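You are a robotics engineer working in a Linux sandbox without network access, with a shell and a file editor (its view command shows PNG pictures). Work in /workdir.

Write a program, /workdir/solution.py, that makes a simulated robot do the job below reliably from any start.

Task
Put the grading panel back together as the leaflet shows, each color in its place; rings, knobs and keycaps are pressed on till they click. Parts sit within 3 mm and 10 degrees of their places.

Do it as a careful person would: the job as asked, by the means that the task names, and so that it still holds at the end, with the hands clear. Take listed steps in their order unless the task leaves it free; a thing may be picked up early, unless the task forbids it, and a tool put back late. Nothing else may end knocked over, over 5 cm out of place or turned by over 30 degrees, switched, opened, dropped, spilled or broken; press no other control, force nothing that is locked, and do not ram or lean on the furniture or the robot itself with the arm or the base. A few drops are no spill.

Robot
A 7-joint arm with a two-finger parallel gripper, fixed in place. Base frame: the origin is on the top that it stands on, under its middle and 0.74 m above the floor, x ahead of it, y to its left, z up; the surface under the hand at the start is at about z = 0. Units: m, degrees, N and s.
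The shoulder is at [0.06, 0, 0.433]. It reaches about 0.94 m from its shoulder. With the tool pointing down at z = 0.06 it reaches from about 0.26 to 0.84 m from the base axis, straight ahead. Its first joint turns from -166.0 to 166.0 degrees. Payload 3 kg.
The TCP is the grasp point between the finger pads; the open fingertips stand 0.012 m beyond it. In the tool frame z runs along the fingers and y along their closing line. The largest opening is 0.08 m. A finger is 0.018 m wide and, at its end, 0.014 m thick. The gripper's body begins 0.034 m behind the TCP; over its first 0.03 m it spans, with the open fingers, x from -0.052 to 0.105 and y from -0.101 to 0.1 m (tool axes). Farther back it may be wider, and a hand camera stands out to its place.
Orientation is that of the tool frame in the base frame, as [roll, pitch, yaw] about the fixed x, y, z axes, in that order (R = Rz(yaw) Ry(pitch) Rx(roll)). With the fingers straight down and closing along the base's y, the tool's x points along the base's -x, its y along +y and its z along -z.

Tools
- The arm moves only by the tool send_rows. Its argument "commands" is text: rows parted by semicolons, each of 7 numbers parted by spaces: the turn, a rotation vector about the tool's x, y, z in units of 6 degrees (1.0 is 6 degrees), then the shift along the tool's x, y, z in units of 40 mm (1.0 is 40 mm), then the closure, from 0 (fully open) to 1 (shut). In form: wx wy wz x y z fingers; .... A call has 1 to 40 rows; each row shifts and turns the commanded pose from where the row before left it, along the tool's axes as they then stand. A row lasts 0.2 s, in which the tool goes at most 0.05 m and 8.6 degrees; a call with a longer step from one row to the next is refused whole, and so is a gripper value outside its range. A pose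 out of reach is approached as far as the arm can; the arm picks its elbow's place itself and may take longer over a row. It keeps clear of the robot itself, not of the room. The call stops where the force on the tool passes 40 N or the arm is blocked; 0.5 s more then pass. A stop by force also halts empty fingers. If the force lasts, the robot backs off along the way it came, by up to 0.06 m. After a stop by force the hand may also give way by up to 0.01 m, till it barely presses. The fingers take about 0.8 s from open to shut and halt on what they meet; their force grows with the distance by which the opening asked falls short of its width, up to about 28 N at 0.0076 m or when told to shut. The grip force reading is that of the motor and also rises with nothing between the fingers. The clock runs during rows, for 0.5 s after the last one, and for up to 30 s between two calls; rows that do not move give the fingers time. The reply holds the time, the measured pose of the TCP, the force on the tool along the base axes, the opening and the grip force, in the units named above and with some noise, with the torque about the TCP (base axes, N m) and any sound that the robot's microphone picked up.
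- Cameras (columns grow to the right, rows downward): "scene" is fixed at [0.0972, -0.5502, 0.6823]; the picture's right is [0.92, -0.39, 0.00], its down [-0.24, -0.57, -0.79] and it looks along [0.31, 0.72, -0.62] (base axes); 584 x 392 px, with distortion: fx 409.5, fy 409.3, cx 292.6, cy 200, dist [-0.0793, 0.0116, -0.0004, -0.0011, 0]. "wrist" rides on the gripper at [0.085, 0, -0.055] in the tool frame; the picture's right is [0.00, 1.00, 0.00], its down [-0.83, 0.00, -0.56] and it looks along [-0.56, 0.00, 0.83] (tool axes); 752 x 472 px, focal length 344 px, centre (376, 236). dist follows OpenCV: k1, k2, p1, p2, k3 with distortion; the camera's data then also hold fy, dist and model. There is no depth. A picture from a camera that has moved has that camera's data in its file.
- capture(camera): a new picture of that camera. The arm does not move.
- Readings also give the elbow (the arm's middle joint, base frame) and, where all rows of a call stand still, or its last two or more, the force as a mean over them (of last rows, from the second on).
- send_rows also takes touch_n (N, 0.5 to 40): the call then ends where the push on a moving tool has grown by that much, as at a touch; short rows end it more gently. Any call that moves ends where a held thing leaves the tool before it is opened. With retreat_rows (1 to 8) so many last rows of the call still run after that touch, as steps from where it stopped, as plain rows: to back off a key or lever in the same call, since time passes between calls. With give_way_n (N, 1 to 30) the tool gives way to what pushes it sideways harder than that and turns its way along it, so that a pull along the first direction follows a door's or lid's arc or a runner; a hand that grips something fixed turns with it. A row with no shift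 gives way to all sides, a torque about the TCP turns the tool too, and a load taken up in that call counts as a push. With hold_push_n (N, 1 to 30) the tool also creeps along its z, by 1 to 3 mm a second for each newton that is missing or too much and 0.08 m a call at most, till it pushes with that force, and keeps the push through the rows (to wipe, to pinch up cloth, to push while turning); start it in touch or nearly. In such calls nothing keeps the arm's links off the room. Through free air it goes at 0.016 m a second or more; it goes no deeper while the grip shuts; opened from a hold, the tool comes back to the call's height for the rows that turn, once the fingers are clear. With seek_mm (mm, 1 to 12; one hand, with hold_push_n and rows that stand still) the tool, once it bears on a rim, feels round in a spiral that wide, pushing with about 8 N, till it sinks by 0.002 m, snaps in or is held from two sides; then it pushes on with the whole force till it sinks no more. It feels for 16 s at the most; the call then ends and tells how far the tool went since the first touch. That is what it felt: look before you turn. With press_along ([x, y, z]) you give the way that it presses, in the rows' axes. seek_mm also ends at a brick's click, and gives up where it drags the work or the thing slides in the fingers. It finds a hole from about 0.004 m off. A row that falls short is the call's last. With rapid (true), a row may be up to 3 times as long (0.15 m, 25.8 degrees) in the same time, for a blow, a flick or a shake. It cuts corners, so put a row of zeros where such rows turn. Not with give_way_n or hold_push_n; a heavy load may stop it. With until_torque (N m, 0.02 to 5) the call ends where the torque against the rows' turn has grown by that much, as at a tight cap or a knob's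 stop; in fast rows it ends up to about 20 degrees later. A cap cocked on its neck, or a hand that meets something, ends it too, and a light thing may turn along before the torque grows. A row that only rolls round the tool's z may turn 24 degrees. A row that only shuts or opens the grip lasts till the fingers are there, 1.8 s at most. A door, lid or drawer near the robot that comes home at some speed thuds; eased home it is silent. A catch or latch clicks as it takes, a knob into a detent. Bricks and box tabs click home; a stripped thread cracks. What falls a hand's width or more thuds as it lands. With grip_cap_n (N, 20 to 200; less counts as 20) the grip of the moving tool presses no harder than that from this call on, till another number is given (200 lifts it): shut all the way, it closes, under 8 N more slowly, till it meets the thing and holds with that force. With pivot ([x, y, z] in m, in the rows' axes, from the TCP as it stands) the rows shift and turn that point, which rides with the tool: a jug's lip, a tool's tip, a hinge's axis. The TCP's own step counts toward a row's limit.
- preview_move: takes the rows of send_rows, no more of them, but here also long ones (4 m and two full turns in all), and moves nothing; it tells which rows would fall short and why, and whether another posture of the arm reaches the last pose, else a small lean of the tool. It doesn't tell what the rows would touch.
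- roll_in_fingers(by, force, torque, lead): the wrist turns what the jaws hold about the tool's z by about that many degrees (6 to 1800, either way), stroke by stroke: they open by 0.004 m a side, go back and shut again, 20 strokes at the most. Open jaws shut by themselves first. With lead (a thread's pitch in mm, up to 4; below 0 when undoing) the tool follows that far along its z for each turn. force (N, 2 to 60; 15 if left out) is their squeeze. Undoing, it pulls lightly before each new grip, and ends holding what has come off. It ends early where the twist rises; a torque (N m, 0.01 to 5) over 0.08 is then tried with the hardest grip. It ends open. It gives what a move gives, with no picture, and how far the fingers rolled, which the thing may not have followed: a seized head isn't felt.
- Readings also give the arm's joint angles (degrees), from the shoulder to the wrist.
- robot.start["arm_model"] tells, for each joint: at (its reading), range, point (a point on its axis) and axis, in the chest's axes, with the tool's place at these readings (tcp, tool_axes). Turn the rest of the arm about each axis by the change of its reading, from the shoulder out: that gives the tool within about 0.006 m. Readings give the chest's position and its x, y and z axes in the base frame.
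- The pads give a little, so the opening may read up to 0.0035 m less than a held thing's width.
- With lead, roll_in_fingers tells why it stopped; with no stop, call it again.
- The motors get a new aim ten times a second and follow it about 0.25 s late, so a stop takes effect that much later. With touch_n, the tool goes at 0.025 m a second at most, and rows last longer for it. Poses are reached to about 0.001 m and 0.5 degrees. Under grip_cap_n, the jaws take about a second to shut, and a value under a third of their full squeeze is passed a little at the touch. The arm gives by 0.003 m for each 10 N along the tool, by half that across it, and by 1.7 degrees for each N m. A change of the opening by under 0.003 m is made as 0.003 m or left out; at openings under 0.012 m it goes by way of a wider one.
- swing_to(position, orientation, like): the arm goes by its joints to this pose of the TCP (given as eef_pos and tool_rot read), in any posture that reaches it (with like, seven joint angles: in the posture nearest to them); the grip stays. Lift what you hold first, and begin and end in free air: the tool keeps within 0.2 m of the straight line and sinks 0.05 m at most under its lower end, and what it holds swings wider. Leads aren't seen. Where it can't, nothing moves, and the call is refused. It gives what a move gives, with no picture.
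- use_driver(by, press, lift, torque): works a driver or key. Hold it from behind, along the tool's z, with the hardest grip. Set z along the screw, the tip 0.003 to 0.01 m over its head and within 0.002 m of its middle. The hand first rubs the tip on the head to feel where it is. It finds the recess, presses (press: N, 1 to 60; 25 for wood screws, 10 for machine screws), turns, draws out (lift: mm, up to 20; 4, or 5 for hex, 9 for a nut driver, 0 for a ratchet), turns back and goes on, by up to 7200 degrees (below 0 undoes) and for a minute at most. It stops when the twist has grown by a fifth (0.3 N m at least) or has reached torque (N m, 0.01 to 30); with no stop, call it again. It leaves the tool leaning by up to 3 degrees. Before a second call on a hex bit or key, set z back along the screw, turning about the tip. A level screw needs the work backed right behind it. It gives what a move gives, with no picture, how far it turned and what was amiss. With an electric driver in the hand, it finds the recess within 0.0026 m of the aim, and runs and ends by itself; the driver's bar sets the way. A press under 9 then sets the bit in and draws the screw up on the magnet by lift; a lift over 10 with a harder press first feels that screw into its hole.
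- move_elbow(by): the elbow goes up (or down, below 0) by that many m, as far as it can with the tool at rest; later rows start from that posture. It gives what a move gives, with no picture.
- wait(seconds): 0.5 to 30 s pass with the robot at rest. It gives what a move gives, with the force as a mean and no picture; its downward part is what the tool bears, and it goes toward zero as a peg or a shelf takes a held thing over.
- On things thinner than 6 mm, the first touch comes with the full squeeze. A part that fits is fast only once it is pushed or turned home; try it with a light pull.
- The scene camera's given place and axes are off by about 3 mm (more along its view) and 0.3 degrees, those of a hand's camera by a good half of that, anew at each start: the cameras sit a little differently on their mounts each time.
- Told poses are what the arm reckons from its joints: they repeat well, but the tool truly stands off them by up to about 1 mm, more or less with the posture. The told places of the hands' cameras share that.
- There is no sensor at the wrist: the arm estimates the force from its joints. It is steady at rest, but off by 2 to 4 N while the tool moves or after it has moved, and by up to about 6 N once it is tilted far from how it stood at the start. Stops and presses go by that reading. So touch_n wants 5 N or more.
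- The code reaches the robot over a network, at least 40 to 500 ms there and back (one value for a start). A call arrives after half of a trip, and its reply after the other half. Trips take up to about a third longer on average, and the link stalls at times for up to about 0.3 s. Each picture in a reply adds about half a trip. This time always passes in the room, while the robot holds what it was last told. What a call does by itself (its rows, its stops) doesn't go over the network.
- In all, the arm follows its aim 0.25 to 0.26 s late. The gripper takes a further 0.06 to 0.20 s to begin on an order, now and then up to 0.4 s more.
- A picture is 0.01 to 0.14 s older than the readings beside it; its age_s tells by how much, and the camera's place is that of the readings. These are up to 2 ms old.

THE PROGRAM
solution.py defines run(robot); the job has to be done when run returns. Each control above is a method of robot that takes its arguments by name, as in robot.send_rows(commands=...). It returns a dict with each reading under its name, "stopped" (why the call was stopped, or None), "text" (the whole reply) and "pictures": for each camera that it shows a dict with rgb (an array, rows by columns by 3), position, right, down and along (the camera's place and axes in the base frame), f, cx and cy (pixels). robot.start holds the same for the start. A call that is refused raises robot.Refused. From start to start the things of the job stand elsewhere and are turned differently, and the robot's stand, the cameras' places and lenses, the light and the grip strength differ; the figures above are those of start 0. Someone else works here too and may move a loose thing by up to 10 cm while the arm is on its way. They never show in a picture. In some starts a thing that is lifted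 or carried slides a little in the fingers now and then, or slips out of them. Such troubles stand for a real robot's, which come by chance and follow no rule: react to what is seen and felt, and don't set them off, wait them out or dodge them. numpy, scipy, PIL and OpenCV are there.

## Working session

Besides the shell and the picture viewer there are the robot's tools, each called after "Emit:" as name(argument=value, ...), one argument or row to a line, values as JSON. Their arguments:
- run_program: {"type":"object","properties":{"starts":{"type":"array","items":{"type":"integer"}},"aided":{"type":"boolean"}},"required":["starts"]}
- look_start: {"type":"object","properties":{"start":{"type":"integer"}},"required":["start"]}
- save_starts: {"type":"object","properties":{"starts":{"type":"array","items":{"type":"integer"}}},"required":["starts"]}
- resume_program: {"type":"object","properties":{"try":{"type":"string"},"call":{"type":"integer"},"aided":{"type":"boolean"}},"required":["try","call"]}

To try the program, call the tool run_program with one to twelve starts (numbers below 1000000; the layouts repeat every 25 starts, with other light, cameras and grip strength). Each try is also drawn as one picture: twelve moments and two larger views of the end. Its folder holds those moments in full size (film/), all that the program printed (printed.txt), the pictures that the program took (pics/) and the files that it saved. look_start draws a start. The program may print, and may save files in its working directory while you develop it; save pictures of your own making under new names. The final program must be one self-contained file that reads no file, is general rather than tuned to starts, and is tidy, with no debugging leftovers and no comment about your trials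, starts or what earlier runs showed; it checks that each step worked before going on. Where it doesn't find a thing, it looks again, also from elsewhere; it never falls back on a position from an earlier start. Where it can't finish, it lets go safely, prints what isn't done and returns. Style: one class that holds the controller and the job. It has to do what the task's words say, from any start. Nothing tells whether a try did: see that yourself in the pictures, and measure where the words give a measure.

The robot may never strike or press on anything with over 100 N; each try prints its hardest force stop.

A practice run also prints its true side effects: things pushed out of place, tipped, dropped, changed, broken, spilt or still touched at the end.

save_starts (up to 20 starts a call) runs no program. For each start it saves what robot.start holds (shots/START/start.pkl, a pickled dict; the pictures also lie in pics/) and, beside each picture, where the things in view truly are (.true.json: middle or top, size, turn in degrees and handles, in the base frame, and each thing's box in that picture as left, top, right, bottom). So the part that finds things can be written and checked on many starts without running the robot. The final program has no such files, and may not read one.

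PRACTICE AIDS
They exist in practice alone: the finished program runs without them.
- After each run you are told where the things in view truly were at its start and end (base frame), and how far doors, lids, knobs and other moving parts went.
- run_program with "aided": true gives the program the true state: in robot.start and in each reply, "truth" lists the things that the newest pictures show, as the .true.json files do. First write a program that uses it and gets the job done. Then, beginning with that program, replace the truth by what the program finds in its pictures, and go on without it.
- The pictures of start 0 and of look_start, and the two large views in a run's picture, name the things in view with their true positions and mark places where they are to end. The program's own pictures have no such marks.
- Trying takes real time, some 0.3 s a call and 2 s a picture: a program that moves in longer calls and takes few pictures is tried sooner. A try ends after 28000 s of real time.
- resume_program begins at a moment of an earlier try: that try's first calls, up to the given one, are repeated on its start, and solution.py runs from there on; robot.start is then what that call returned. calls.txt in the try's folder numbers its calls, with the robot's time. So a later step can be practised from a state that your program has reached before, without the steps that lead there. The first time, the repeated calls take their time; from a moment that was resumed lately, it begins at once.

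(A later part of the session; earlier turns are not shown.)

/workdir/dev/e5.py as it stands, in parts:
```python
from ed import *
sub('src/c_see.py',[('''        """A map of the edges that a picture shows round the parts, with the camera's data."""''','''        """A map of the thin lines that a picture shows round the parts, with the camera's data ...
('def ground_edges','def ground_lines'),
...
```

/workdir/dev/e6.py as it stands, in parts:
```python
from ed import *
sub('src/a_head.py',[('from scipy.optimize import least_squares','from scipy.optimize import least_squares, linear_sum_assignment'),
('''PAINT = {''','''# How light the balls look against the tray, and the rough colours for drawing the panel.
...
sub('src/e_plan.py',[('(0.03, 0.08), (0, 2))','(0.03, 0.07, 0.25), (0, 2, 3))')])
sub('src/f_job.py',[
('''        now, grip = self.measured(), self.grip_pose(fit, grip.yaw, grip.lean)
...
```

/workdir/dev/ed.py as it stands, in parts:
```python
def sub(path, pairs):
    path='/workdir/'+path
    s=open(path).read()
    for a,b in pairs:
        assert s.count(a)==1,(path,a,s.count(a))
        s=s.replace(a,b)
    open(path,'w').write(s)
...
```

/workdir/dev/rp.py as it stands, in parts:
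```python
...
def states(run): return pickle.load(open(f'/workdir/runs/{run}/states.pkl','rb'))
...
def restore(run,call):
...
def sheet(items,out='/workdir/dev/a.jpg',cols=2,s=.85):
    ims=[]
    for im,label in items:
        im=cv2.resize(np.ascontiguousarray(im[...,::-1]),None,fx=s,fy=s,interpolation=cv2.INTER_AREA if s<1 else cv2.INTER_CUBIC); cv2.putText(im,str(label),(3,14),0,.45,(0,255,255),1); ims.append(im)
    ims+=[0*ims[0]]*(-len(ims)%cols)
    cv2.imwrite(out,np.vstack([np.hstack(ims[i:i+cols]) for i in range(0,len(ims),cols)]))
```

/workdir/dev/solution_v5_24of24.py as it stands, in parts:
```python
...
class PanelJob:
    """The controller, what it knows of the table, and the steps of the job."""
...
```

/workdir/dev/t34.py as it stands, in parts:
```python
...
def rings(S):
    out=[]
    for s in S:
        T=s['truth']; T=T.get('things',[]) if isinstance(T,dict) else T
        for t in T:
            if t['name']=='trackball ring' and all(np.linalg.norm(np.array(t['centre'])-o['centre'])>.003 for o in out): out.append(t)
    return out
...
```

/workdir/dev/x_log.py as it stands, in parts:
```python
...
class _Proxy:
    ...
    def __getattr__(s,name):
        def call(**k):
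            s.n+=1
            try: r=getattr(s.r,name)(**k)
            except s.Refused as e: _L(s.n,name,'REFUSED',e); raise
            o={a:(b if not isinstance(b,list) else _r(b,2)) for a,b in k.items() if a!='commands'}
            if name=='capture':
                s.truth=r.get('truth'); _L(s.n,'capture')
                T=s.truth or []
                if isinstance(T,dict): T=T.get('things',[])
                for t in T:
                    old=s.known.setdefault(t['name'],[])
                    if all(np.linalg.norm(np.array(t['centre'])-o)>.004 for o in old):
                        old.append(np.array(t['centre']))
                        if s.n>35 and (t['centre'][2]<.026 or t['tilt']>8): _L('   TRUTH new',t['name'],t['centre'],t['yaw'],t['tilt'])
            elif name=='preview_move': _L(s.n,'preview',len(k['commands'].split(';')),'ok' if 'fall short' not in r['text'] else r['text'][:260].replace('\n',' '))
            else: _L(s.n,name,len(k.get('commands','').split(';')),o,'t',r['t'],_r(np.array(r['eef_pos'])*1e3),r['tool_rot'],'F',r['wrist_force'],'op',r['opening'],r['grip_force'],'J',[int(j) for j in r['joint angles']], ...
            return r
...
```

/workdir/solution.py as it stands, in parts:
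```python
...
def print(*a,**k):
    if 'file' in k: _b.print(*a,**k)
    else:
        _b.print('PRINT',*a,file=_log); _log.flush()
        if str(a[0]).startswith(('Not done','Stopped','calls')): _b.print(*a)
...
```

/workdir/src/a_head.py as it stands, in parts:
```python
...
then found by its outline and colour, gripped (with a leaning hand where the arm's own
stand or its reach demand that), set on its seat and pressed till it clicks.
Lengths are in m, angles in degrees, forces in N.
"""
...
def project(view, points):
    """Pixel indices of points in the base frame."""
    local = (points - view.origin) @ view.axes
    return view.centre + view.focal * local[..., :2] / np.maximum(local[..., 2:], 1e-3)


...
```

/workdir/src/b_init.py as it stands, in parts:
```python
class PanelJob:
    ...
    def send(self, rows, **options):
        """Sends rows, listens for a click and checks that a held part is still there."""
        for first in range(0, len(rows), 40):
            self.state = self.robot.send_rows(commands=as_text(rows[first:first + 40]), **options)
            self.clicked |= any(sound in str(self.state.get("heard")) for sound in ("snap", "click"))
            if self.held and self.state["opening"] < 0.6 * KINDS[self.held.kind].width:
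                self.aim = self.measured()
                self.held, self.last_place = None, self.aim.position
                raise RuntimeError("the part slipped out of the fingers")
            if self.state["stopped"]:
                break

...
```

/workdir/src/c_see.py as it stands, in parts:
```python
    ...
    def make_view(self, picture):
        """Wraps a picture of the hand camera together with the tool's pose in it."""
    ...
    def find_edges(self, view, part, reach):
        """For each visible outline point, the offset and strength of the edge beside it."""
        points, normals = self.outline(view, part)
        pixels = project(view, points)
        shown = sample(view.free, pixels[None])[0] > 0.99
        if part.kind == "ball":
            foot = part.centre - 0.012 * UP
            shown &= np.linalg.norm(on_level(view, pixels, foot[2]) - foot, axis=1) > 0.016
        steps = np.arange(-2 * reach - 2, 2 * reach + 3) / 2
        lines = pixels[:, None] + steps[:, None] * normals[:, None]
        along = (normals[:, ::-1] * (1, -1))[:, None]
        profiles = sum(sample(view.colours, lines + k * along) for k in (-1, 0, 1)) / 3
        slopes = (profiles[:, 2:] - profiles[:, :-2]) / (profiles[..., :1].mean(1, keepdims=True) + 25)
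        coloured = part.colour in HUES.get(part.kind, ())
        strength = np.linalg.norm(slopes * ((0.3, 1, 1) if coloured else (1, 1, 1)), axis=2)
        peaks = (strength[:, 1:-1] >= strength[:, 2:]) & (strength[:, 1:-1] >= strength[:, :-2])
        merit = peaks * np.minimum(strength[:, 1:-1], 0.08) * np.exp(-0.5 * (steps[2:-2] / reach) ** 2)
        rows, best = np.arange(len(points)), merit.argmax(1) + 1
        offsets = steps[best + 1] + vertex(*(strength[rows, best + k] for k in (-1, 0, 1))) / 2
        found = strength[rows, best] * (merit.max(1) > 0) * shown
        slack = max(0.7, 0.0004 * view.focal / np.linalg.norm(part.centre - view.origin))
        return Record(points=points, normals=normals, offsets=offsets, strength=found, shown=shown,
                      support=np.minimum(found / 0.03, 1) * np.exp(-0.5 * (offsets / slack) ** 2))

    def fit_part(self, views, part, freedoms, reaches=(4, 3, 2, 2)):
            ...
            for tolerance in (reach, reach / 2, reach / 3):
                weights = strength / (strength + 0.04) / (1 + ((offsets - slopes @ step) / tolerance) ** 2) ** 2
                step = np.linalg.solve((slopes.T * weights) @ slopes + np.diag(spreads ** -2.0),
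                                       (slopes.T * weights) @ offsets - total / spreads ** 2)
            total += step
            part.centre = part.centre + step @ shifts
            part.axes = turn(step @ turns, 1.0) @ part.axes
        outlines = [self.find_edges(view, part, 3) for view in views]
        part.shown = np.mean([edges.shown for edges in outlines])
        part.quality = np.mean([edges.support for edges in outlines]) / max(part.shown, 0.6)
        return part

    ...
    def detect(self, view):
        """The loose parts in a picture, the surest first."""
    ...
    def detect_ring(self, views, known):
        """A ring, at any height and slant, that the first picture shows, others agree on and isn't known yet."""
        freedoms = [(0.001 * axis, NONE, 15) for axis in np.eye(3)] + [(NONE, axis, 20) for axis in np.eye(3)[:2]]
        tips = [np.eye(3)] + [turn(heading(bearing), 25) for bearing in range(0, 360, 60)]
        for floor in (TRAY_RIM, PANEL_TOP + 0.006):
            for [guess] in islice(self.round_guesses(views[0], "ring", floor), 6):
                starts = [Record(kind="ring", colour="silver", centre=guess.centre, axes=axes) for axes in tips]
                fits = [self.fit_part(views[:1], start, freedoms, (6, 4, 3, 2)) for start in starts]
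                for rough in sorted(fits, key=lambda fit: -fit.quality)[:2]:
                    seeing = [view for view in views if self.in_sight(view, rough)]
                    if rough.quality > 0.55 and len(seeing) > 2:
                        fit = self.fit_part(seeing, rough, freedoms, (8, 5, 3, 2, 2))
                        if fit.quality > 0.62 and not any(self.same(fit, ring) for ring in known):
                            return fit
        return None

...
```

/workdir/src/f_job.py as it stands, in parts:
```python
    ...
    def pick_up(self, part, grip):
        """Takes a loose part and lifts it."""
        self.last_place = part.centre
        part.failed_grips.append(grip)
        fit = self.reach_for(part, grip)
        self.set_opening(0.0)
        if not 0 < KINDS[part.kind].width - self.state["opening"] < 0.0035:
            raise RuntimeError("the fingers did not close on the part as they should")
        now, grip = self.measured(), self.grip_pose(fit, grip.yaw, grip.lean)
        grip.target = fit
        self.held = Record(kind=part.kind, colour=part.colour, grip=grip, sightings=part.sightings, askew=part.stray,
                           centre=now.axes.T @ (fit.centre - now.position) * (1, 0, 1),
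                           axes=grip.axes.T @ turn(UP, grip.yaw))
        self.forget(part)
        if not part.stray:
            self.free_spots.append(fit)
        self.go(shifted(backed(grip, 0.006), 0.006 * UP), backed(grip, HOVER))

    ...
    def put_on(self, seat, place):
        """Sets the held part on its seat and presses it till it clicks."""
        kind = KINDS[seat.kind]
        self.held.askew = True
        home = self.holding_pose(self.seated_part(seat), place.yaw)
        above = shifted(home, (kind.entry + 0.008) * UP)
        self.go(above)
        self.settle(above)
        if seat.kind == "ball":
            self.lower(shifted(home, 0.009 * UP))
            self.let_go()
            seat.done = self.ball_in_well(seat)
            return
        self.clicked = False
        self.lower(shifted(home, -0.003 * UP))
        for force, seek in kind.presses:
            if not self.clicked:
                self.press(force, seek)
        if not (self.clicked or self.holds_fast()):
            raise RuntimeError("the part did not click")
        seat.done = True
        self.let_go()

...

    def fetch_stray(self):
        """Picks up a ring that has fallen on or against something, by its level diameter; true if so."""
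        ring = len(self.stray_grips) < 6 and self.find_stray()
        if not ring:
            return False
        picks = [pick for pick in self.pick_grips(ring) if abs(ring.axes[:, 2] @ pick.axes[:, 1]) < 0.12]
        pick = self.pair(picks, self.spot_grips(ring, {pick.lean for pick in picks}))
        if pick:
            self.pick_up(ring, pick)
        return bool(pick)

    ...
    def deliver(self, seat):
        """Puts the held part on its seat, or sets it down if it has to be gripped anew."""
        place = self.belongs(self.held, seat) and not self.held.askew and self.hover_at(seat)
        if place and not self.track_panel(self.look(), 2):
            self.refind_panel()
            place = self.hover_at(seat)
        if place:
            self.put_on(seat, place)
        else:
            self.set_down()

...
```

```bash
cd /workdir && sed -i "s/t\['centre'\],t\['yaw'\],t\['tilt'\]/t['centre'],t.get('yaw'),t.get('tilt')/g; s/t\['tilt'\]>8/t.get('tilt',0)>8/" dev/x_log.py; for d in runs/024_*; do echo "== ${d: -3}: $(grep -E "^!! stray|^PRINT (silver|black|grey|white)|^!! pull|^!! no slip|^!! refind" $d/log.txt | grep -v "slipped" | sed 's/trackball ring//; s/PRINT silver ring://; s/!! stray \[[^,]*,[^,]*, /z/' | cut -c1-70 | uniq -c | sed 's/^ *1 //; s/^ *//' | head -9 | tr '\n' '|')"; done; grep "TRUTH new trackball" runs/024_start555/log.txt
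```

```text
== 550: z30.8] tilt 1 q 0.85 4 [0]|z11.0] tilt 3 q 0.87 4 [5]|z14.1] tilt 9 q 0.79 3 [8]|
== 553: z16.3] tilt 9 q 0.83 3 [10]|z15.4] tilt 10 q 0.80 8 [10]|z11.7] tilt 2 q 0.89 3 [0]|
== 555: z15.1] tilt 10 q 0.87 4 [11]|4  the part was not found|
== 558: z15.9] tilt 17 q 0.82 4 [18]|z14.1] tilt 9 q 0.81 3 [8]|a pose was out of reach|z13.7] tilt 8 q 0.86 4 [7]|z13.2] tilt 5 q 0.80 4 [4]|
== 561: z15.3] tilt 9 q 0.87 6 [9]|z11.7] tilt 8 q 0.86 3 [12]|the fingers did not close on the part as they should|z11.5] tilt 1 q 0.89 4 [0]|z16.4] tilt 11 q 0.86 3 [11]|
== 563: 
== 564: z13.9] tilt 14 q 0.90 3 [16]|z16.7] tilt 12 q 0.90 3 [13]|z10.8] tilt 10 q 0.91 3 [12]|
== 566: z18.8] tilt 29 q 0.82 8 [30]|z36.6] tilt 10 q 0.86 4 [10]|z35.1] tilt 9 q 0.83 3 [10]|
== 568: z14.5] tilt 13 q 0.73 4 [13]|z13.8] tilt 16 q 0.79 5 [13]|z16.9] tilt 14 q 0.84 5 [13]|z25.7] tilt 29 q 0.70 6 [29]|z8.1] tilt 4 q 0.81 4 [0]|
== 571: z38.8] tilt 10 q 0.87 5 [10]|the part is no longer where it was seen|z13.9] tilt 5 q 0.90 4 [4]|z13.1] tilt 4 q 0.95 3 [4]|!! pull test|the part did not click|the part is no longer where it was seen|3  the part was not found|
   TRUTH new trackball ring [0.255, 0.588, 0.016] 110.0 11
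   TRUTH new trackball ring [0.297, 0.731, 0.07] 5.0 11
   TRUTH new trackball ring [0.19, 0.552, 0.028] -14.0 40
```

```bash
cd /workdir && F='s/J \[[^]]*\]//; s/send_rows/sr/; s/.press_along[^]]*\]//; s/{.position.*like[^}]*}//'; grep -B9 -A1 "PRINT.*out of reach" runs/024_start558/log.txt | grep -v "preview.* ok" | sed "$F" | cut -c1-170; cat > dev/t39.py <<'E'
from rp import *
run='024_start555'; S=states(run)
L=open('/workdir/runs/%s/log.txt'%run).read().splitlines()
i=[k for k,l in enumerate(L) if l.startswith('!! DROP')][1]
caps=[int(l.split()[0]) for l in L[i:] if l.endswith(' capture')][1:13]
c=np.array([.19,.552,.028]); T=[]
for k in caps:
    J,v,s=restore(run,k); p=project(v,c).astype(int)
    if 45<p[0]<707 and 45<p[1]<427: T.append((v.rgb[p[1]-45:p[1]+45,p[0]-45:p[0]+45],k))
sheet(T,cols=6,s=2)
E
cd dev; python3 t39.py
```

```text
249 preview 14 would fall short: row 3, 4, 5, 6, 7, 8, 9, 10, 11, 12, 13, 14 (row 3: joint 2, 4 at its end (1 is at the shoulder); short by 0.113 m and 13.0 degrees; anot
250 preview 12 would fall short: row 2, 3, 4, 5, 6, 7, 8, 9, 10, 11, 12 (row 2: joint 2, 4 at its end (1 is at the shoulder); short by 0.145 m and 4.0 degrees; another po
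251 preview 14 would fall short: row 3, 4, 5, 6, 7, 8, 9, 10, 11, 12, 13, 14 (row 3: joint 2, 4 at its end (1 is at the shoulder); short by 0.113 m and 14.0 degrees; anot
252 preview 14 would fall short: row 3, 4, 5, 6, 7, 8, 9, 10, 11, 12, 13, 14 (row 3: joint 2, 4 at its end (1 is at the shoulder); short by 0.113 m and 15.0 degrees; anot
253 preview 14 would fall short: row 3, 4, 5, 6, 7, 8, 9, 10, 11, 12, 13, 14 (row 3: joint 2, 4 at its end (1 is at the shoulder); short by 0.071 m and 8.0 degrees; anoth
-- pick ring silver [189.1, 703.4, 11.0] pose [190.1, 703.4, 23.4] yaw 180 twist 106 lean 20 rough 30 cost 2.5
256 sr 38 {} t 325.3 [195.6, 483.5, 330.6] [179.9, -16.7, 166.6] F [-1.3, -0.5, -0.7] op 0.0717 0.1   {'out of reach, approached as far as the arm can': 'row 26 (row 26: 
PRINT silver ring: a pose was out of reach
!! recover RuntimeError: a pose was out of reach
```

View /workdir/dev/a.jpg

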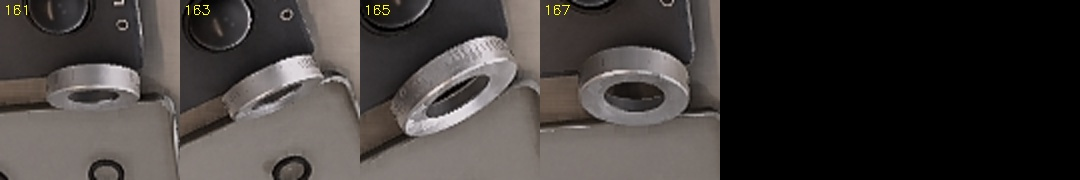

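```bash
cd /workdir/dev && python3 - <<'E'
from ed import sub,cut
sub('src/c_see.py',[
('''        part.shown = np.mean([edges.shown for edges in outlines])
        part.quality = np.mean([edges.support for edges in outlines]) / max(part.shown, 0.6)
''','''        part.shown = np.mean([edges.shown.mean() for edges in outlines])
        part.quality = np.mean([edges.support.mean() for edges in outlines]) / max(part.shown, 0.6)
'''),
('''"""For each visible outline point, the offset and strength of the edge beside it."""''',
 '''"""For each visible outline point, the offset and strength of the edge beside it, and how well it fits."""'''),
('''"""A ring, at any height and slant, that the first picture shows, others agree on and isn't known yet."""''',
 '''"""A ring other than the known ones, at any height and slant, in the first picture and two more."""'''),
])
sub('src/f_job.py',[
("sightings=part.sightings, askew=part.stray,","sightings=part.sightings, regrip=part.stray,"),
("self.held.askew = True","self.held.regrip = True"),
("not self.held.askew and","not self.held.regrip and"),
('''    def fetch_stray(self):
        """Picks up a ring that has fallen on or against something, by its level diameter; true if so."""
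''','''    def fetch_stray(self):
        """Picks up a ring that has fallen on or against something, by its level diameter, if there is one."""
'''),
])
sub('src/a_head.py',[('''stand or its reach demand that), set on its seat and pressed till it clicks.
''','''stand or its reach demand that), set on its seat and pressed till it clicks. A part that
has moved or slipped is looked for again.
''')])
E
cd .. && python3 dev/build.py && awk 'length>120{print FILENAME": "FNR}' solution.py; diff dev/solution_v5_24of24.py solution.py | grep '^>' | cut -c3-; cat > dev/t40.py <<'E'
import pickle,numpy as np,importlib.util
def load(p):
    s=importlib.util.spec_from_file_location('m',p); m=importlib.util.module_from_spec(s); s.loader.exec_module(m); return m
A,B=load('/workdir/dev/solution_v5_24of24.py'),load('/workdir/solution.py')
worst=0;n=0
for i in range(0,20,2):
    st=pickle.load(open(f'/workdir/shots/{i}/start.pkl','rb')); R=[]
    for M in (A,B):
        J=M.PanelJob(M.Record(start=st,Refused=ValueError)); R.append(J.detect(J.make_view(st['pictures']['wrist'])))
    assert len(R[0])==len(R[1])
    for a,b in zip(*R): worst=max(worst,abs(a.centre-b.centre).max(),abs(a.quality-b.quality)); n+=1
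print(n,'parts, worst difference',worst)
E
python3 dev/t40.py
```

```text
1379 lines
stand or its reach demand that), set on its seat and pressed till it clicks. A part that
has moved or slipped is looked for again.
from itertools import islice
        self.stray_grips = []
        """For each visible outline point, the offset and strength of the edge beside it, and how well it fits."""
        slack = max(0.7, 0.0004 * view.focal / np.linalg.norm(part.centre - view.origin))
        return Record(points=points, normals=normals, offsets=offsets, strength=found, shown=shown,
                      support=np.minimum(found / 0.03, 1) * np.exp(-0.5 * (offsets / slack) ** 2))
    def fit_part(self, views, part, freedoms, reaches=(4, 3, 2, 2)):
        """Fits a part to the edges in one or more pictures.
            columns = []
            for view in views:
                edges = self.find_edges(view, part, reach)
                motions = shifts[:, None] + np.cross(np.radians(turns)[:, None], edges.points - part.centre)
                moves = project(view, edges.points + motions) - project(view, edges.points)
                columns.append(((moves * edges.normals).sum(2).T, edges.offsets - total[-1], edges.strength))
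            slopes, offsets, strength = map(np.concatenate, zip(*columns))
            step = np.zeros(len(spreads))
                weights = strength / (strength + 0.04) / (1 + ((offsets - slopes @ step) / tolerance) ** 2) ** 2
        outlines = [self.find_edges(view, part, 3) for view in views]
        part.shown = np.mean([edges.shown.mean() for edges in outlines])
        part.quality = np.mean([edges.support.mean() for edges in outlines]) / max(part.shown, 0.6)
        fit = self.fit_part([view], part, freedoms, reaches)
    def detect_ring(self, views, known):
        """A ring other than the known ones, at any height and slant, in the first picture and two more."""
        freedoms = [(0.001 * axis, NONE, 15) for axis in np.eye(3)] + [(NONE, axis, 20) for axis in np.eye(3)[:2]]
        tips = [np.eye(3)] + [turn(heading(bearing), 25) for bearing in range(0, 360, 60)]
        for floor in (TRAY_RIM, PANEL_TOP + 0.006):
            for [guess] in islice(self.round_guesses(views[0], "ring", floor), 6):
                starts = [Record(kind="ring", colour="silver", centre=guess.centre, axes=axes) for axes in tips]
                fits = [self.fit_part(views[:1], start, freedoms, (6, 4, 3, 2)) for start in starts]
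                for rough in sorted(fits, key=lambda fit: -fit.quality)[:2]:
                    seeing = [view for view in views if self.in_sight(view, rough)]
                    if rough.quality > 0.55 and len(seeing) > 2:
                        fit = self.fit_part(seeing, rough, freedoms, (8, 5, 3, 2, 2))
                        if fit.quality > 0.62 and not any(self.same(fit, ring) for ring in known):
                            return fit
        return None

        return Record(**{"range": np.inf, "sure": False, "stray": False, "sightings": [], "failed_grips": [], **known})
    def find_stray(self):
        """Looks for a ring that has gone missing; returns it if it lies tipped or up on something."""
        seats = [seat for seat in self.steps[1] if not seat.done]
        known = self.sure_parts(seats[0]) + [self.seated_part(seat) for seat in self.steps[1] if seat.done]
        recent = []
        for view in self.scan(self.last_place) if self.missing(seats) else ():
            self.note(view)
            recent = [view] + recent[:7]
            ring = self.detect_ring(recent, known)
            if ring and ring.axes[2, 2] > np.cos(np.radians(6)) and ring.centre[2] < 0.015:
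                break
            if ring:
                self.parts = [part for part in self.parts if not self.overlap(part, ring, -0.02)]
                return self.new_part(**vars(ring), stray=True, failed_grips=self.stray_grips)
        return None

        if part.stray:
            vars(part).update(vars(self.fit_part([above], part, [(0.001 * axis, NONE, 1) for axis in np.eye(3)])))
            present = part.quality > 0.45
        else:
            self.note(above)
            present = any(other is part for other in self.parts)
        if not present:
        fit = self.fit_part([self.look()], part, freedoms, (8, 5, 3, 2, 2))
        self.held = Record(kind=part.kind, colour=part.colour, grip=grip, sightings=part.sightings, regrip=part.stray,
        if not part.stray:
            self.free_spots.append(fit)
        ball = self.fit_part([view], self.seated_part(seat), [(0.001 * axis, NONE, 0.7) for axis in np.eye(3)])
        self.held.regrip = True
    def fetch_stray(self):
        """Picks up a ring that has fallen on or against something, by its level diameter, if there is one."""
        ring = len(self.stray_grips) < 6 and self.find_stray()
        if not ring:
            return False
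        picks = [pick for pick in self.pick_grips(ring) if abs(ring.axes[:, 2] @ pick.axes[:, 1]) < 0.12]
        pick = self.pair(picks, self.spot_grips(ring, {pick.lean for pick in picks}))
        if pick:
            self.pick_up(ring, pick)
        return bool(pick)

        place = self.belongs(self.held, seat) and not self.held.regrip and self.hover_at(seat)
                if not self.held and not (seat.kind == "ring" and self.fetch_stray()):
101 parts, worst difference 1.1102230246251565e-16
```

```bash
cd /workdir && cp -r src src_v6 && cp solution.py dev/solution_v6.py && grep -c "truth\|open(" solution.py
```

```text
6
```

Emit:
run_program(
  starts=[600,602,604,606,608,610,612,614,616,618,620,622],
)

```text
start 600: the program ran to its end; ended at 640 s after 424 calls; force stops 0; side effects: none; picture: runs/025_start600/film.png
truly, at the start (base frame, m): grading panel middle [0.342, 0.256, 0.019], turned 98.0 degrees; black trackball middle [0.295, 0.49, 0.022], turned 90.0 degrees; grey trackball middle [0.38, 0.49, 0.022], turned 90.0 degrees; white trackball middle [0.21, 0.49, 0.022], turned 90.0 degrees; trackball ring middle [0.217, 0.632, 0.011], turned -107.0 degrees; trackball ring middle [0.295, 0.59, 0.011], turned 90.0 degrees; trackball ring middle [0.38, 0.59, 0.011], turned 90.0 degrees; red knob middle [0.284, 0.019, 0.014], turned 90.0 degrees; green knob middle [0.283, -0.121, 0.014], turned 90.0 degrees; blue knob middle [0.334, -0.051, 0.014], turned 90.0 degrees; white knob middle [0.184, -0.05, 0.014], turned 90.0 degrees; white knob middle [0.234, -0.051, 0.014], turned 90.0 degrees; white knob middle [0.384, 0.019, 0.014], turned 90.0 degrees; yellow keycap middle [0.183, -0.12, 0.012], turned -99.0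 degrees; yellow keycap middle [0.334, 0.019, 0.012], turned -90.0 degrees; teal keycap middle [0.234, 0.019, 0.012], turned -81.0 degrees
truly, at the end (base frame, m): grading panel middle [0.34, 0.257, 0.019], turned 98.0 degrees; black trackball middle [0.399, 0.172, 0.029], turned 64.0 degrees; grey trackball middle [0.386, 0.263, 0.029], turned 71.0 degrees; white trackball middle [0.373, 0.354, 0.029], turned 60.0 degrees; trackball ring middle [0.385, 0.263, 0.033], turned -150.0 degrees; trackball ring middle [0.398, 0.172, 0.033], turned 90.0 degrees; trackball ring middle [0.373, 0.354, 0.033], turned 89.0 degrees; red knob middle [0.288, 0.134, 0.038], turned 120.0 degrees; green knob middle [0.282, 0.179, 0.038], turned 164.0 degrees; blue knob middle [0.276, 0.225, 0.038], turned 165.0 degrees; white knob middle [0.257, 0.361, 0.038], turned -136.0 degrees; white knob middle [0.263, 0.316, 0.038], turned 165.0 degrees; white knob middle [0.269, 0.27, 0.038], turned 149.0 degrees; yellow keycap middle [0.33, 0.172, 0.037], turned -172.0 degrees; yellow keycap middle [0.335, 0.14, 0.037], turned 8.0 degrees; teal keycap middle [0.321, 0.238, 0.037], turned 8.0 degrees

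start 602: the program ran to its end; ended at 673 s after 421 calls; force stops 0; side effects: none; picture: runs/025_start602/film.png
truly, at the start (base frame, m): grading panel middle [0.227, 0.36, 0.019], turned -160.0 degrees; black trackball middle [0.307, 0.576, 0.022], turned 91.0 degrees; grey trackball middle [0.392, 0.577, 0.022], turned 91.0 degrees; white trackball middle [0.222, 0.574, 0.022], turned 91.0 degrees; trackball ring middle [0.081, 0.599, 0.007], turned -3.0 degrees; trackball ring middle [0.305, 0.676, 0.011], turned 91.0 degrees; trackball ring middle [0.39, 0.677, 0.011], turned 91.0 degrees; red knob middle [0.283, 0.123, 0.014], turned 91.0 degrees; green knob middle [0.286, -0.017, 0.014], turned 91.0 degrees; blue knob middle [0.335, 0.053, 0.014], turned 91.0 degrees; white knob middle [0.185, 0.051, 0.014], turned 91.0 degrees; white knob middle [0.235, 0.052, 0.014], turned 91.0 degrees; white knob middle [0.383, 0.124, 0.014], turned 91.0 degrees; yellow keycap middle [0.186, -0.019, 0.012], turned -98.0 degrees; yellow keycap middle [0.333, 0.123, 0.012], turned -89.0 degrees; teal keycap middle [0.233, 0.122, 0.012], turned -80.0 degrees
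truly, at the end (base frame, m): grading panel middle [0.227, 0.359, 0.019], turned -161.0 degrees; black trackball middle [0.299, 0.433, 0.029], turned 78.0 degrees; grey trackball middle [0.212, 0.403, 0.029], turned 121.0 degrees; white trackball middle [0.125, 0.372, 0.029], turned 91.0 degrees; trackball ring middle [0.125, 0.373, 0.033], turned -20.0 degrees; trackball ring middle [0.212, 0.403, 0.033], turned 120.0 degrees; trackball ring middle [0.299, 0.433, 0.033], turned 91.0 degrees; red knob middle [0.358, 0.332, 0.038], turned 108.0 degrees; green knob middle [0.315, 0.317, 0.038], turned 136.0 degrees; blue knob middle [0.271, 0.302, 0.038], turned 135.0 degrees; white knob middle [0.228, 0.287, 0.038], turned 76.0 degrees; white knob middle [0.184, 0.272, 0.038], turned 136.0 degrees; white knob middle [0.141, 0.257, 0.038], turned 151.0 degrees; yellow keycap middle [0.343, 0.377, 0.037], turned 19.0 degrees; yellow keycap middle [0.312, 0.366, 0.037], turned -71.0 degrees; teal keycap middle [0.281, 0.355, 0.037], turned -71.0 degrees

start 604: the program ran to its end; ended at 603 s after 385 calls; force stops 0; side effects: none; picture: runs/025_start604/film.png
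truly, at the start (base frame, m): grading panel middle [0.443, -0.303, 0.019], turned -73.0 degrees; black trackball middle [0.69, -0.295, 0.022], turned 0.0 degrees; grey trackball middle [0.69, -0.38, 0.022], turned 0.0 degrees; white trackball middle [0.69, -0.21, 0.022], turned 0.0 degrees; trackball ring middle [0.784, -0.081, 0.007], turned 107.0 degrees; trackball ring middle [0.79, -0.295, 0.011], turned 0.0 degrees; trackball ring middle [0.79, -0.38, 0.011], turned 0.0 degrees; red knob middle [0.234, -0.286, 0.014], turned 3.0 degrees; green knob middle [0.094, -0.293, 0.014], turned 3.0 degrees; blue knob middle [0.166, -0.339, 0.014], turned 3.0 degrees; white knob middle [0.159, -0.189, 0.014], turned 3.0 degrees; white knob middle [0.161, -0.239, 0.014], turned 3.0 degrees; white knob middle [0.239, -0.386, 0.014], turned 3.0 degrees; yellow keycap middle [0.089, -0.193, 0.012], turned 174.0 degrees; yellow keycap middle [0.236, -0.336, 0.012], turned -177.0 degrees; teal keycap middle [0.231, -0.236, 0.012], turned -168.0 degrees
truly, at the end (base frame, m): grading panel middle [0.442, -0.302, 0.019], turned -73.0 degrees; black trackball middle [0.372, -0.228, 0.029], turned 0.0 degrees; grey trackball middle [0.399, -0.316, 0.029], turned -15.0 degrees; white trackball middle [0.425, -0.403, 0.029], turned -33.0 degrees; trackball ring middle [0.371, -0.227, 0.033], turned 76.0 degrees; trackball ring middle [0.398, -0.316, 0.033], turned -166.0 degrees; trackball ring middle [0.425, -0.404, 0.033], turned -165.0 degrees; red knob middle [0.474, -0.172, 0.038], turned 32.0 degrees; green knob middle [0.487, -0.216, 0.038], turned 62.0 degrees; blue knob middle [0.501, -0.26, 0.038], turned 48.0 degrees; white knob middle [0.541, -0.392, 0.038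], turned -12.0 degrees; white knob middle [0.527, -0.348, 0.038], turned 33.0 degrees; white knob middle [0.514, -0.304, 0.038], turned 34.0 degrees; yellow keycap middle [0.438, -0.217, 0.037], turned 17.0 degrees; yellow keycap middle [0.429, -0.185, 0.037], turned -164.0 degrees; teal keycap middle [0.458, -0.28, 0.037], turned -164.0 degrees

start 606: the program ran to its end; ended at 641 s after 405 calls; force stops 0; side effects: none; picture: runs/025_start606/film.png
truly, at the start (base frame, m): grading panel middle [0.244, 0.371, 0.019], turned 176.0 degrees; black trackball middle [0.283, 0.607, 0.022], turned 73.0 degrees; grey trackball middle [0.365, 0.583, 0.022], turned 73.0 degrees; white trackball middle [0.202, 0.632, 0.022], turned 73.0 degrees; trackball ring middle [0.082, 0.682, 0.007], turned -24.0 degrees; trackball ring middle [0.312, 0.703, 0.011], turned 73.0 degrees; trackball ring middle [0.394, 0.678, 0.011], turned 73.0 degrees; red knob middle [0.285, 0.168, 0.014], turned 91.0 degrees; green knob middle [0.289, 0.028, 0.014], turned 91.0 degrees; blue knob middle [0.337, 0.1, 0.014], turned 91.0 degrees; white knob middle [0.187, 0.096, 0.014], turned 91.0 degrees; white knob middle [0.237, 0.097, 0.014], turned 91.0 degrees; white knob middle [0.385, 0.171, 0.014], turned 91.0 degrees; yellow keycap middle [0.189, 0.026, 0.012], turned -98.0 degrees; yellow keycap middle [0.335, 0.17, 0.012], turned -89.0 degrees; teal keycap middle [0.235, 0.167, 0.012], turned -80.0 degrees
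truly, at the end (base frame, m): grading panel middle [0.243, 0.371, 0.019], turned 176.0 degrees; black trackball middle [0.338, 0.411, 0.029], turned 69.0 degrees; grey trackball middle [0.246, 0.417, 0.029], turned 74.0 degrees; white trackball middle [0.154, 0.423, 0.029], turned 73.0 degrees; trackball ring middle [0.154, 0.423, 0.033], turned -39.0 degrees; trackball ring middle [0.246, 0.417, 0.033], turned 104.0 degrees; trackball ring middle [0.337, 0.411, 0.033], turned 88.0 degrees; red knob middle [0.353, 0.296, 0.038], turned 107.0 degrees; green knob middle [0.307, 0.299, 0.038], turned 137.0 degrees; blue knob middle [0.261, 0.302, 0.038], turned 135.0 degrees; white knob middle [0.215, 0.305, 0.038], turned 137.0 degrees; white knob middle [0.169, 0.308, 0.038], turned 106.0 degrees; white knob middle [0.123, 0.311, 0.038], turned 108.0 degrees; yellow keycap middle [0.357, 0.343, 0.037], turned 176.0 degrees; yellow keycap middle [0.324, 0.345, 0.037], turned -94.0 degrees; teal keycap middle [0.291, 0.347, 0.037], turned 86.0 degrees

start 608: the program ran to its end; ended at 647 s after 420 calls; force stops 0; side effects: none; picture: runs/025_start608/film.png
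truly, at the start (base frame, m): grading panel middle [0.227, 0.386, 0.019], turned 171.0 degrees; black trackball middle [0.293, 0.597, 0.022], turned 92.0 degrees; grey trackball middle [0.378, 0.6, 0.022], turned 92.0 degrees; white trackball middle [0.208, 0.595, 0.022], turned 92.0 degrees; trackball ring middle [0.187, 0.703, 0.011], turned 92.0 degrees; trackball ring middle [0.29, 0.697, 0.011], turned 92.0 degrees; trackball ring middle [0.375, 0.7, 0.011], turned 92.0 degrees; red knob middle [0.284, 0.135, 0.014], turned 93.0 degrees; green knob middle [0.291, -0.005, 0.014], turned 93.0 degrees; blue knob middle [0.337, 0.067, 0.014], turned 93.0 degrees; white knob middle [0.188, 0.06, 0.014], turned 93.0 degrees; white knob middle [0.238, 0.062, 0.014], turned 93.0 degrees; white knob middle [0.384, 0.14, 0.014], turned 93.0 degrees; yellow keycap middle [0.191, -0.01, 0.012], turned -96.0 degrees; yellow keycap middle [0.334, 0.137, 0.012], turned -87.0 degrees; teal keycap middle [0.234, 0.132, 0.012], turned -78.0 degrees
truly, at the end (base frame, m): grading panel middle [0.226, 0.386, 0.019], turned 171.0 degrees; black trackball middle [0.325, 0.418, 0.029], turned 76.0 degrees; grey trackball middle [0.233, 0.432, 0.029], turned 103.0 degrees; white trackball middle [0.142, 0.446, 0.029], turned 88.0 degrees; trackball ring middle [0.142, 0.445, 0.033], turned 139.0 degrees; trackball ring middle [0.233, 0.431, 0.033], turned 106.0 degrees; trackball ring middle [0.324, 0.418, 0.033], turned -178.0 degrees; red knob middle [0.33, 0.301, 0.038], turned 93.0 degrees; green knob middle [0.284, 0.308, 0.038], turned 138.0 degrees; blue knob middle [0.239, 0.315, 0.038], turned 138.0 degrees; white knob middle [0.193, 0.322, 0.038], turned 49.0 degrees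; white knob middle [0.148, 0.329, 0.038], turned 123.0 degrees; white knob middle [0.102, 0.336, 0.038], turned 154.0 degrees; yellow keycap middle [0.337, 0.348, 0.037], turned 172.0 degrees; yellow keycap middle [0.305, 0.353, 0.037], turned -98.0 degrees; teal keycap middle [0.272, 0.358, 0.037], turned 81.0 degrees

start 610: the program ran to its end; ended at 548 s after 393 calls; force stops 0; side effects: none; picture: runs/025_start610/film.png
truly, at the start (base frame, m): grading panel middle [0.401, -0.276, 0.019], turned 179.0 degrees; black trackball middle [0.639, -0.294, 0.022], turned -2.0 degrees; grey trackball middle [0.636, -0.378, 0.022], turned -2.0 degrees; white trackball middle [0.642, -0.209, 0.022], turned -2.0 degrees; trackball ring middle [0.665, -0.048, 0.007], turned -6.0 degrees; trackball ring middle [0.739, -0.297, 0.011], turned -2.0 degrees; trackball ring middle [0.736, -0.382, 0.011], turned -2.0 degrees; red knob middle [0.175, -0.295, 0.014], turned 0.0 degrees; green knob middle [0.035, -0.295, 0.014], turned 0.0 degrees; blue knob middle [0.105, -0.345, 0.014], turned 0.0 degrees; white knob middle [0.105, -0.195, 0.014], turned 0.0 degrees; white knob middle [0.105, -0.245, 0.014], turned 0.0 degrees; white knob middle [0.175, -0.395, 0.014], turned 0.0 degrees; yellow keycap middle [0.035, -0.195, 0.012], turned 171.0 degrees; yellow keycap middle [0.175, -0.345, 0.012], turned 180.0 degrees; teal keycap middle [0.175, -0.245, 0.012], turned -171.0 degrees
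truly, at the end (base frame, m): grading panel middle [0.401, -0.276, 0.019], turned 179.0 degrees; black trackball middle [0.493, -0.232, 0.029], turned -2.0 degrees; grey trackball middle [0.402, -0.231, 0.029], turned -3.0 degrees; white trackball middle [0.309, -0.23, 0.029], turned -32.0 degrees; trackball ring middle [0.309, -0.229, 0.033], turned -60.0 degrees; trackball ring middle [0.401, -0.23, 0.033], turned 13.0 degrees; trackball ring middle [0.493, -0.232, 0.033], turned -132.0 degrees; red knob middle [0.515, -0.346, 0.038], turned 44.0 degrees; green knob middle [0.469, -0.345, 0.038], turned 45.0 degrees; blue knob middle [0.423, -0.345, 0.038], turned 45.0 degrees; white knob middle [0.377, -0.344, 0.038], turned 0.0 degrees; white knob middle [0.331, -0.343, 0.038], turned 30.0 degrees; white knob middle [0.285, -0.343, 0.038], turned 14.0 degrees; yellow keycap middle [0.516, -0.299, 0.037], turned -91.0 degrees; yellow keycap middle [0.483, -0.298, 0.037], turned 179.0 degrees; teal keycap middle [0.45, -0.298, 0.037], turned -91.0 degrees

start 612: the program ran to its end; ended at 684 s after 405 calls; force stops 2, the hardest at 40 N; side effects: none; picture: runs/025_start612/film.png
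truly, at the start (base frame, m): grading panel middle [0.356, -0.011, 0.019], turned 149.0 degrees; black trackball middle [0.551, 0.121, 0.022], turned 45.0 degrees; grey trackball middle [0.611, 0.062, 0.022], turned 45.0 degrees; white trackball middle [0.49, 0.181, 0.022], turned 45.0 degrees; trackball ring middle [0.621, 0.193, 0.011], turned 45.0 degrees; trackball ring middle [0.682, 0.133, 0.011], turned 45.0 degrees; red knob middle [0.242, -0.183, 0.014], turned 41.0 degrees; green knob middle [0.137, -0.275, 0.014], turned 41.0 degrees; blue knob middle [0.222, -0.267, 0.014], turned 41.0 degrees; white knob middle [0.123, -0.154, 0.014], turned 41.0 degrees; white knob middle [0.156, -0.192, 0.014], turned 41.0 degrees; white knob middle [0.308, -0.258, 0.014], turned 41.0 degrees; yellow keycap middle [0.071, -0.2, 0.012], turned -148.0 degrees; yellow keycap middle [0.275, -0.221, 0.012], turned -139.0 degrees; teal keycap middle [0.209, -0.145, 0.012], turned -130.0 degrees; teal keycap middle [0.255, -0.305, 0.012], turned -148.0 degrees
truly, at the end (base frame, m): grading panel middle [0.356, -0.013, 0.019], turned 147.0 degrees; black trackball middle [0.459, -0.024, 0.029], turned -22.0 degrees; grey trackball middle [0.382, 0.026, 0.029], turned 50.0 degrees; white trackball middle [0.304, 0.076, 0.029], turned 25.0 degrees; trackball ring middle [0.304, 0.076, 0.033], turned 16.0 degrees; trackball ring middle [0.381, 0.026, 0.033], turned 44.0 degrees; trackball ring middle [0.459, -0.024, 0.033], turned 30.0 degrees; red knob middle [0.416, -0.133, 0.038], turned 85.0 degrees; green knob middle [0.377, -0.107, 0.038], turned 101.0 degrees; blue knob middle [0.339, -0.082, 0.038], turned 85.0 degrees; white knob middle [0.3, -0.057, 0.038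], turned 101.0 degrees; white knob middle [0.261, -0.032, 0.038], turned 56.0 degrees; white knob middle [0.223, -0.007, 0.038], turned 85.0 degrees; yellow keycap middle [0.442, -0.093, 0.037], turned -123.0 degrees; yellow keycap middle [0.414, -0.075, 0.037], turned -123.0 degrees; teal keycap middle [0.386, -0.057, 0.037], turned -123.0 degrees

start 614: the program ran to its end; ended at 618 s after 399 calls; force stops 0; side effects: none; picture: runs/025_start614/film.png
truly, at the start (base frame, m): grading panel middle [0.294, 0.406, 0.019], turned 159.0 degrees; black trackball middle [0.295, 0.64, 0.022], turned 90.0 degrees; grey trackball middle [0.38, 0.64, 0.022], turned 90.0 degrees; white trackball middle [0.21, 0.64, 0.022], turned 90.0 degrees; trackball ring middle [0.295, 0.74, 0.011], turned 90.0 degrees; trackball ring middle [0.38, 0.74, 0.011], turned 90.0 degrees; red knob middle [0.292, 0.194, 0.014], turned 88.0 degrees; green knob middle [0.286, 0.054, 0.014], turned 88.0 degrees; blue knob middle [0.339, 0.122, 0.014], turned 88.0 degrees; white knob middle [0.189, 0.128, 0.014], turned 88.0 degrees; white knob middle [0.239, 0.126, 0.014], turned 88.0 degrees; white knob middle [0.392, 0.19, 0.014], turned 88.0 degrees; yellow keycap middle [0.187, 0.058, 0.012], turned -101.0 degrees; yellow keycap middle [0.342, 0.192, 0.012], turned -92.0 degrees; teal keycap middle [0.242, 0.196, 0.012], turned -83.0 degrees; teal keycap middle [0.389, 0.12, 0.012], turned -101.0 degrees
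truly, at the end (base frame, m): grading panel middle [0.293, 0.404, 0.019], turned 159.0 degrees; black trackball middle [0.396, 0.414, 0.029], turned 60.0 degrees; grey trackball middle [0.31, 0.447, 0.029], turned 91.0 degrees; white trackball middle [0.224, 0.48, 0.029], turned 88.0 degrees; trackball ring middle [0.224, 0.48, 0.033], turned -31.0 degrees; trackball ring middle [0.31, 0.447, 0.033], turned -30.0 degrees; trackball ring middle [0.396, 0.414, 0.033], turned -75.0 degrees; red knob middle [0.376, 0.3, 0.038], turned 72.0 degrees; green knob middle [0.333, 0.316, 0.038], turned 103.0 degrees; blue knob middle [0.291, 0.333, 0.038], turned 120.0 degrees; white knob middle [0.248, 0.349, 0.038], turned -152.0 degrees; white knob middle [0.162, 0.382, 0.038], turned 147.0 degrees; white knob middle [0.205, 0.366, 0.038], turned 133.0 degrees; yellow keycap middle [0.394, 0.343, 0.037], turned 159.0 degrees; yellow keycap middle [0.363, 0.355, 0.037], turned -112.0 degrees; teal keycap middle [0.332, 0.367, 0.037], turned 69.0 degrees

start 616: the program ran to its end; ended at 580 s after 372 calls; force stops 0; side effects: none; picture: runs/025_start616/film.png
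truly, at the start (base frame, m): grading panel middle [0.468, 0.16, 0.019], turned -35.0 degrees; black trackball middle [0.681, 0.283, 0.022], turned 42.0 degrees; grey trackball middle [0.738, 0.22, 0.022], turned 42.0 degrees; white trackball middle [0.624, 0.346, 0.022], turned 42.0 degrees; trackball ring middle [0.698, 0.413, 0.011], turned 42.0 degrees; trackball ring middle [0.755, 0.35, 0.011], turned 42.0 degrees; trackball ring middle [0.812, 0.287, 0.011], turned 42.0 degrees; red knob middle [0.395, -0.034, 0.014], turned 43.0 degrees; green knob middle [0.292, -0.129, 0.014], turned 43.0 degrees; blue knob middle [0.377, -0.118, 0.014], turned 43.0 degrees; white knob middle [0.275, -0.008, 0.014], turned 43.0 degrees; white knob middle [0.309, -0.045, 0.014], turned 43.0 degrees; white knob middle [0.463, -0.107, 0.014], turned 43.0 degrees; yellow keycap middle [0.224, -0.055, 0.012], turned -146.0 degrees; yellow keycap middle [0.429, -0.071, 0.012], turned -137.0 degrees; teal keycap middle [0.361, 0.003, 0.012], turned -128.0 degrees
truly, at the end (base frame, m): grading panel middle [0.468, 0.16, 0.019], turned -35.0 degrees; black trackball middle [0.366, 0.176, 0.029], turned 40.0 degrees; grey trackball middle [0.442, 0.122, 0.029], turned 40.0 degrees; white trackball middle [0.517, 0.07, 0.029], turned 29.0 degrees; trackball ring middle [0.366, 0.176, 0.033], turned -15.0 degrees; trackball ring middle [0.441, 0.123, 0.033], turned -87.0 degrees; trackball ring middle [0.517, 0.07, 0.033], turned -109.0 degrees; red knob middle [0.413, 0.282, 0.038], turned 88.0 degrees; green knob middle [0.45, 0.256, 0.038], turned 87.0 degrees; blue knob middle [0.488, 0.229, 0.038], turned 73.0 degrees; white knob middle [0.601, 0.15, 0.038], turned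 58.0 degrees; white knob middle [0.563, 0.176, 0.038], turned 73.0 degrees; white knob middle [0.526, 0.203, 0.038], turned 73.0 degrees; yellow keycap middle [0.412, 0.225, 0.037], turned -35.0 degrees; yellow keycap middle [0.385, 0.244, 0.037], turned -125.0 degrees; teal keycap middle [0.466, 0.187, 0.037], turned -125.0 degrees

start 618: the program ran to its end; ended at 613 s after 408 calls; force stops 0; side effects: none; picture: runs/025_start618/film.png
truly, at the start (base frame, m): grading panel middle [0.363, -0.003, 0.019], turned -128.0 degrees; black trackball middle [0.555, 0.138, 0.022], turned 45.0 degrees; grey trackball middle [0.615, 0.078, 0.022], turned 45.0 degrees; white trackball middle [0.495, 0.198, 0.022], turned 45.0 degrees; trackball ring middle [0.626, 0.208, 0.011], turned 45.0 degrees; trackball ring middle [0.686, 0.148, 0.011], turned 45.0 degrees; red knob middle [0.227, -0.185, 0.014], turned 44.0 degrees; green knob middle [0.126, -0.282, 0.014], turned 44.0 degrees; blue knob middle [0.211, -0.27, 0.014], turned 44.0 degrees; white knob middle [0.107, -0.161, 0.014], turned 44.0 degrees; white knob middle [0.142, -0.197, 0.014], turned 44.0 degrees; white knob middle [0.296, -0.258, 0.014], turned 44.0 degrees; yellow keycap middle [0.057, -0.21, 0.012], turned -145.0 degrees; yellow keycap middle [0.261, -0.221, 0.012], turned -136.0 degrees; teal keycap middle [0.192, -0.149, 0.012], turned -127.0 degrees; teal keycap middle [0.245, -0.306, 0.012], turned -145.0 degrees
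truly, at the end (base frame, m): grading panel middle [0.361, -0.002, 0.019], turned -128.0 degrees; black trackball middle [0.382, 0.098, 0.029], turned 44.0 degrees; grey trackball middle [0.325, 0.026, 0.029], turned 40.0 degrees; white trackball middle [0.268, -0.045, 0.029], turned 5.0 degrees; trackball ring middle [0.267, -0.046, 0.033], turned 61.0 degrees; trackball ring middle [0.324, 0.026, 0.033], turned 45.0 degrees; trackball ring middle [0.381, 0.099, 0.033], turned 45.0 degrees; red knob middle [0.485, 0.046, 0.038], turned 103.0 degrees; green knob middle [0.457, 0.01, 0.038], turned 133.0 degrees; blue knob middle [0.428, -0.026, 0.038], turned 108.0 degrees; white knob middle [0.4, -0.062, 0.038], turned 133.0 degrees; white knob middle [0.371, -0.098, 0.038], turned 88.0 degrees; white knob middle [0.343, -0.134, 0.038], turned 58.0 degrees; yellow keycap middle [0.449, 0.076, 0.037], turned -38.0 degrees; yellow keycap middle [0.428, 0.05, 0.037], turned -37.0 degrees; teal keycap middle [0.408, 0.024, 0.037], turned 141.0 degrees
yellow keycap: the part is no longer where it was seen

start 620: the program ran to its end; ended at 665 s after 428 calls; force stops 0; side effects: none; picture: runs/025_start620/film.png
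truly, at the start (base frame, m): grading panel middle [0.218, 0.321, 0.019], turned -165.0 degrees; black trackball middle [0.308, 0.536, 0.022], turned 90.0 degrees; grey trackball middle [0.393, 0.535, 0.022], turned 90.0 degrees; white trackball middle [0.223, 0.536, 0.022], turned 90.0 degrees; trackball ring middle [0.019, 0.614, 0.007], turned -51.0 degrees; trackball ring middle [0.309, 0.636, 0.011], turned 90.0 degrees; trackball ring middle [0.394, 0.635, 0.011], turned 90.0 degrees; green knob middle [0.289, -0.016, 0.014], turned 90.0 degrees; blue knob middle [0.338, 0.054, 0.014], turned 90.0 degrees; white knob middle [0.188, 0.053, 0.014], turned 90.0 degrees; white knob middle [0.238, 0.053, 0.014], turned 90.0 degrees; yellow keycap middle [0.189, -0.017, 0.012], turned -99.0 degrees; yellow keycap middle [0.338, 0.124, 0.012], turned -90.0 degrees; teal keycap middle [0.238, 0.123, 0.012], turned -81.0 degrees; teal keycap middle [0.388, 0.054, 0.012], turned -99.0 degrees; orange keycap middle [0.239, -0.017, 0.012], turned -90.0 degrees
truly, at the end (base frame, m): grading panel middle [0.217, 0.32, 0.019], turned -165.0 degrees; black trackball middle [0.295, 0.388, 0.029], turned 89.0 degrees; grey trackball middle [0.206, 0.364, 0.029], turned 105.0 degrees; white trackball middle [0.117, 0.342, 0.029], turned 89.0 degrees; trackball ring middle [0.117, 0.341, 0.033], turned -60.0 degrees; trackball ring middle [0.206, 0.365, 0.033], turned 120.0 degrees; trackball ring middle [0.295, 0.388, 0.033], turned 105.0 degrees; red knob middle [0.346, 0.283, 0.038], turned 106.0 degrees; green knob middle [0.301, 0.272, 0.038], turned 135.0 degrees; blue knob middle [0.257, 0.26, 0.038], turned 135.0 degrees; white knob middle [0.212, 0.249, 0.038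], turned 16.0 degrees; white knob middle [0.168, 0.237, 0.038], turned 90.0 degrees; white knob middle [0.123, 0.225, 0.038], turned 165.0 degrees; yellow keycap middle [0.334, 0.329, 0.037], turned -165.0 degrees; yellow keycap middle [0.303, 0.321, 0.037], turned -75.0 degrees; teal keycap middle [0.271, 0.312, 0.037], turned -75.0 degrees
silver ring: the part is not between the fingers

start 622: the program ran to its end; ended at 691 s after 402 calls; force stops 0; side effects: none; picture: runs/025_start622/film.png
truly, at the start (base frame, m): grading panel middle [0.279, 0.401, 0.019], turned -88.0 degrees; black trackball middle [0.295, 0.64, 0.022], turned 90.0 degrees; grey trackball middle [0.38, 0.64, 0.022], turned 90.0 degrees; white trackball middle [0.21, 0.64, 0.022], turned 90.0 degrees; trackball ring middle [0.09, 0.678, 0.007], turned 24.0 degrees; trackball ring middle [0.295, 0.74, 0.011], turned 90.0 degrees; trackball ring middle [0.38, 0.74, 0.011], turned 90.0 degrees; red knob middle [0.29, 0.179, 0.014], turned 86.0 degrees; green knob middle [0.282, 0.039, 0.014], turned 86.0 degrees; blue knob middle [0.336, 0.106, 0.014], turned 86.0 degrees; white knob middle [0.186, 0.115, 0.014], turned 86.0 degrees; white knob middle [0.236, 0.112, 0.014], turned 86.0 degrees; white knob middle [0.39, 0.172, 0.014], turned 86.0 degrees; yellow keycap middle [0.34, 0.176, 0.012], turned -94.0 degrees; teal keycap middle [0.24, 0.182, 0.012], turned -85.0 degrees; teal keycap middle [0.386, 0.103, 0.012], turned -103.0 degrees
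truly, at the end (base frame, m): grading panel middle [0.28, 0.4, 0.019], turned -88.0 degrees; black trackball middle [0.231, 0.491, 0.029], turned 87.0 degrees; grey trackball middle [0.233, 0.399, 0.029], turned 92.0 degrees; white trackball middle [0.237, 0.307, 0.029], turned 76.0 degrees; trackball ring middle [0.237, 0.307, 0.033], turned -13.0 degrees; trackball ring middle [0.234, 0.399, 0.033], turned -45.0 degrees; trackball ring middle [0.231, 0.49, 0.033], turned -45.0 degrees; red knob middle [0.344, 0.517, 0.038], turned 101.0 degrees; green knob middle [0.345, 0.471, 0.038], turned 131.0 degrees; blue knob middle [0.347, 0.425, 0.038], turned 131.0 degrees; white knob middle [0.349, 0.379, 0.038], turned 131.0 degrees; white knob middle [0.35, 0.333, 0.038], turned 102.0 degrees; white knob middle [0.352, 0.287, 0.038], turned 102.0 degrees; yellow keycap middle [0.297, 0.516, 0.037], turned -88.0 degrees; yellow keycap middle [0.298, 0.483, 0.037], turned 2.0 degrees; teal keycap middle [0.299, 0.45, 0.037], turned -178.0 degrees
```

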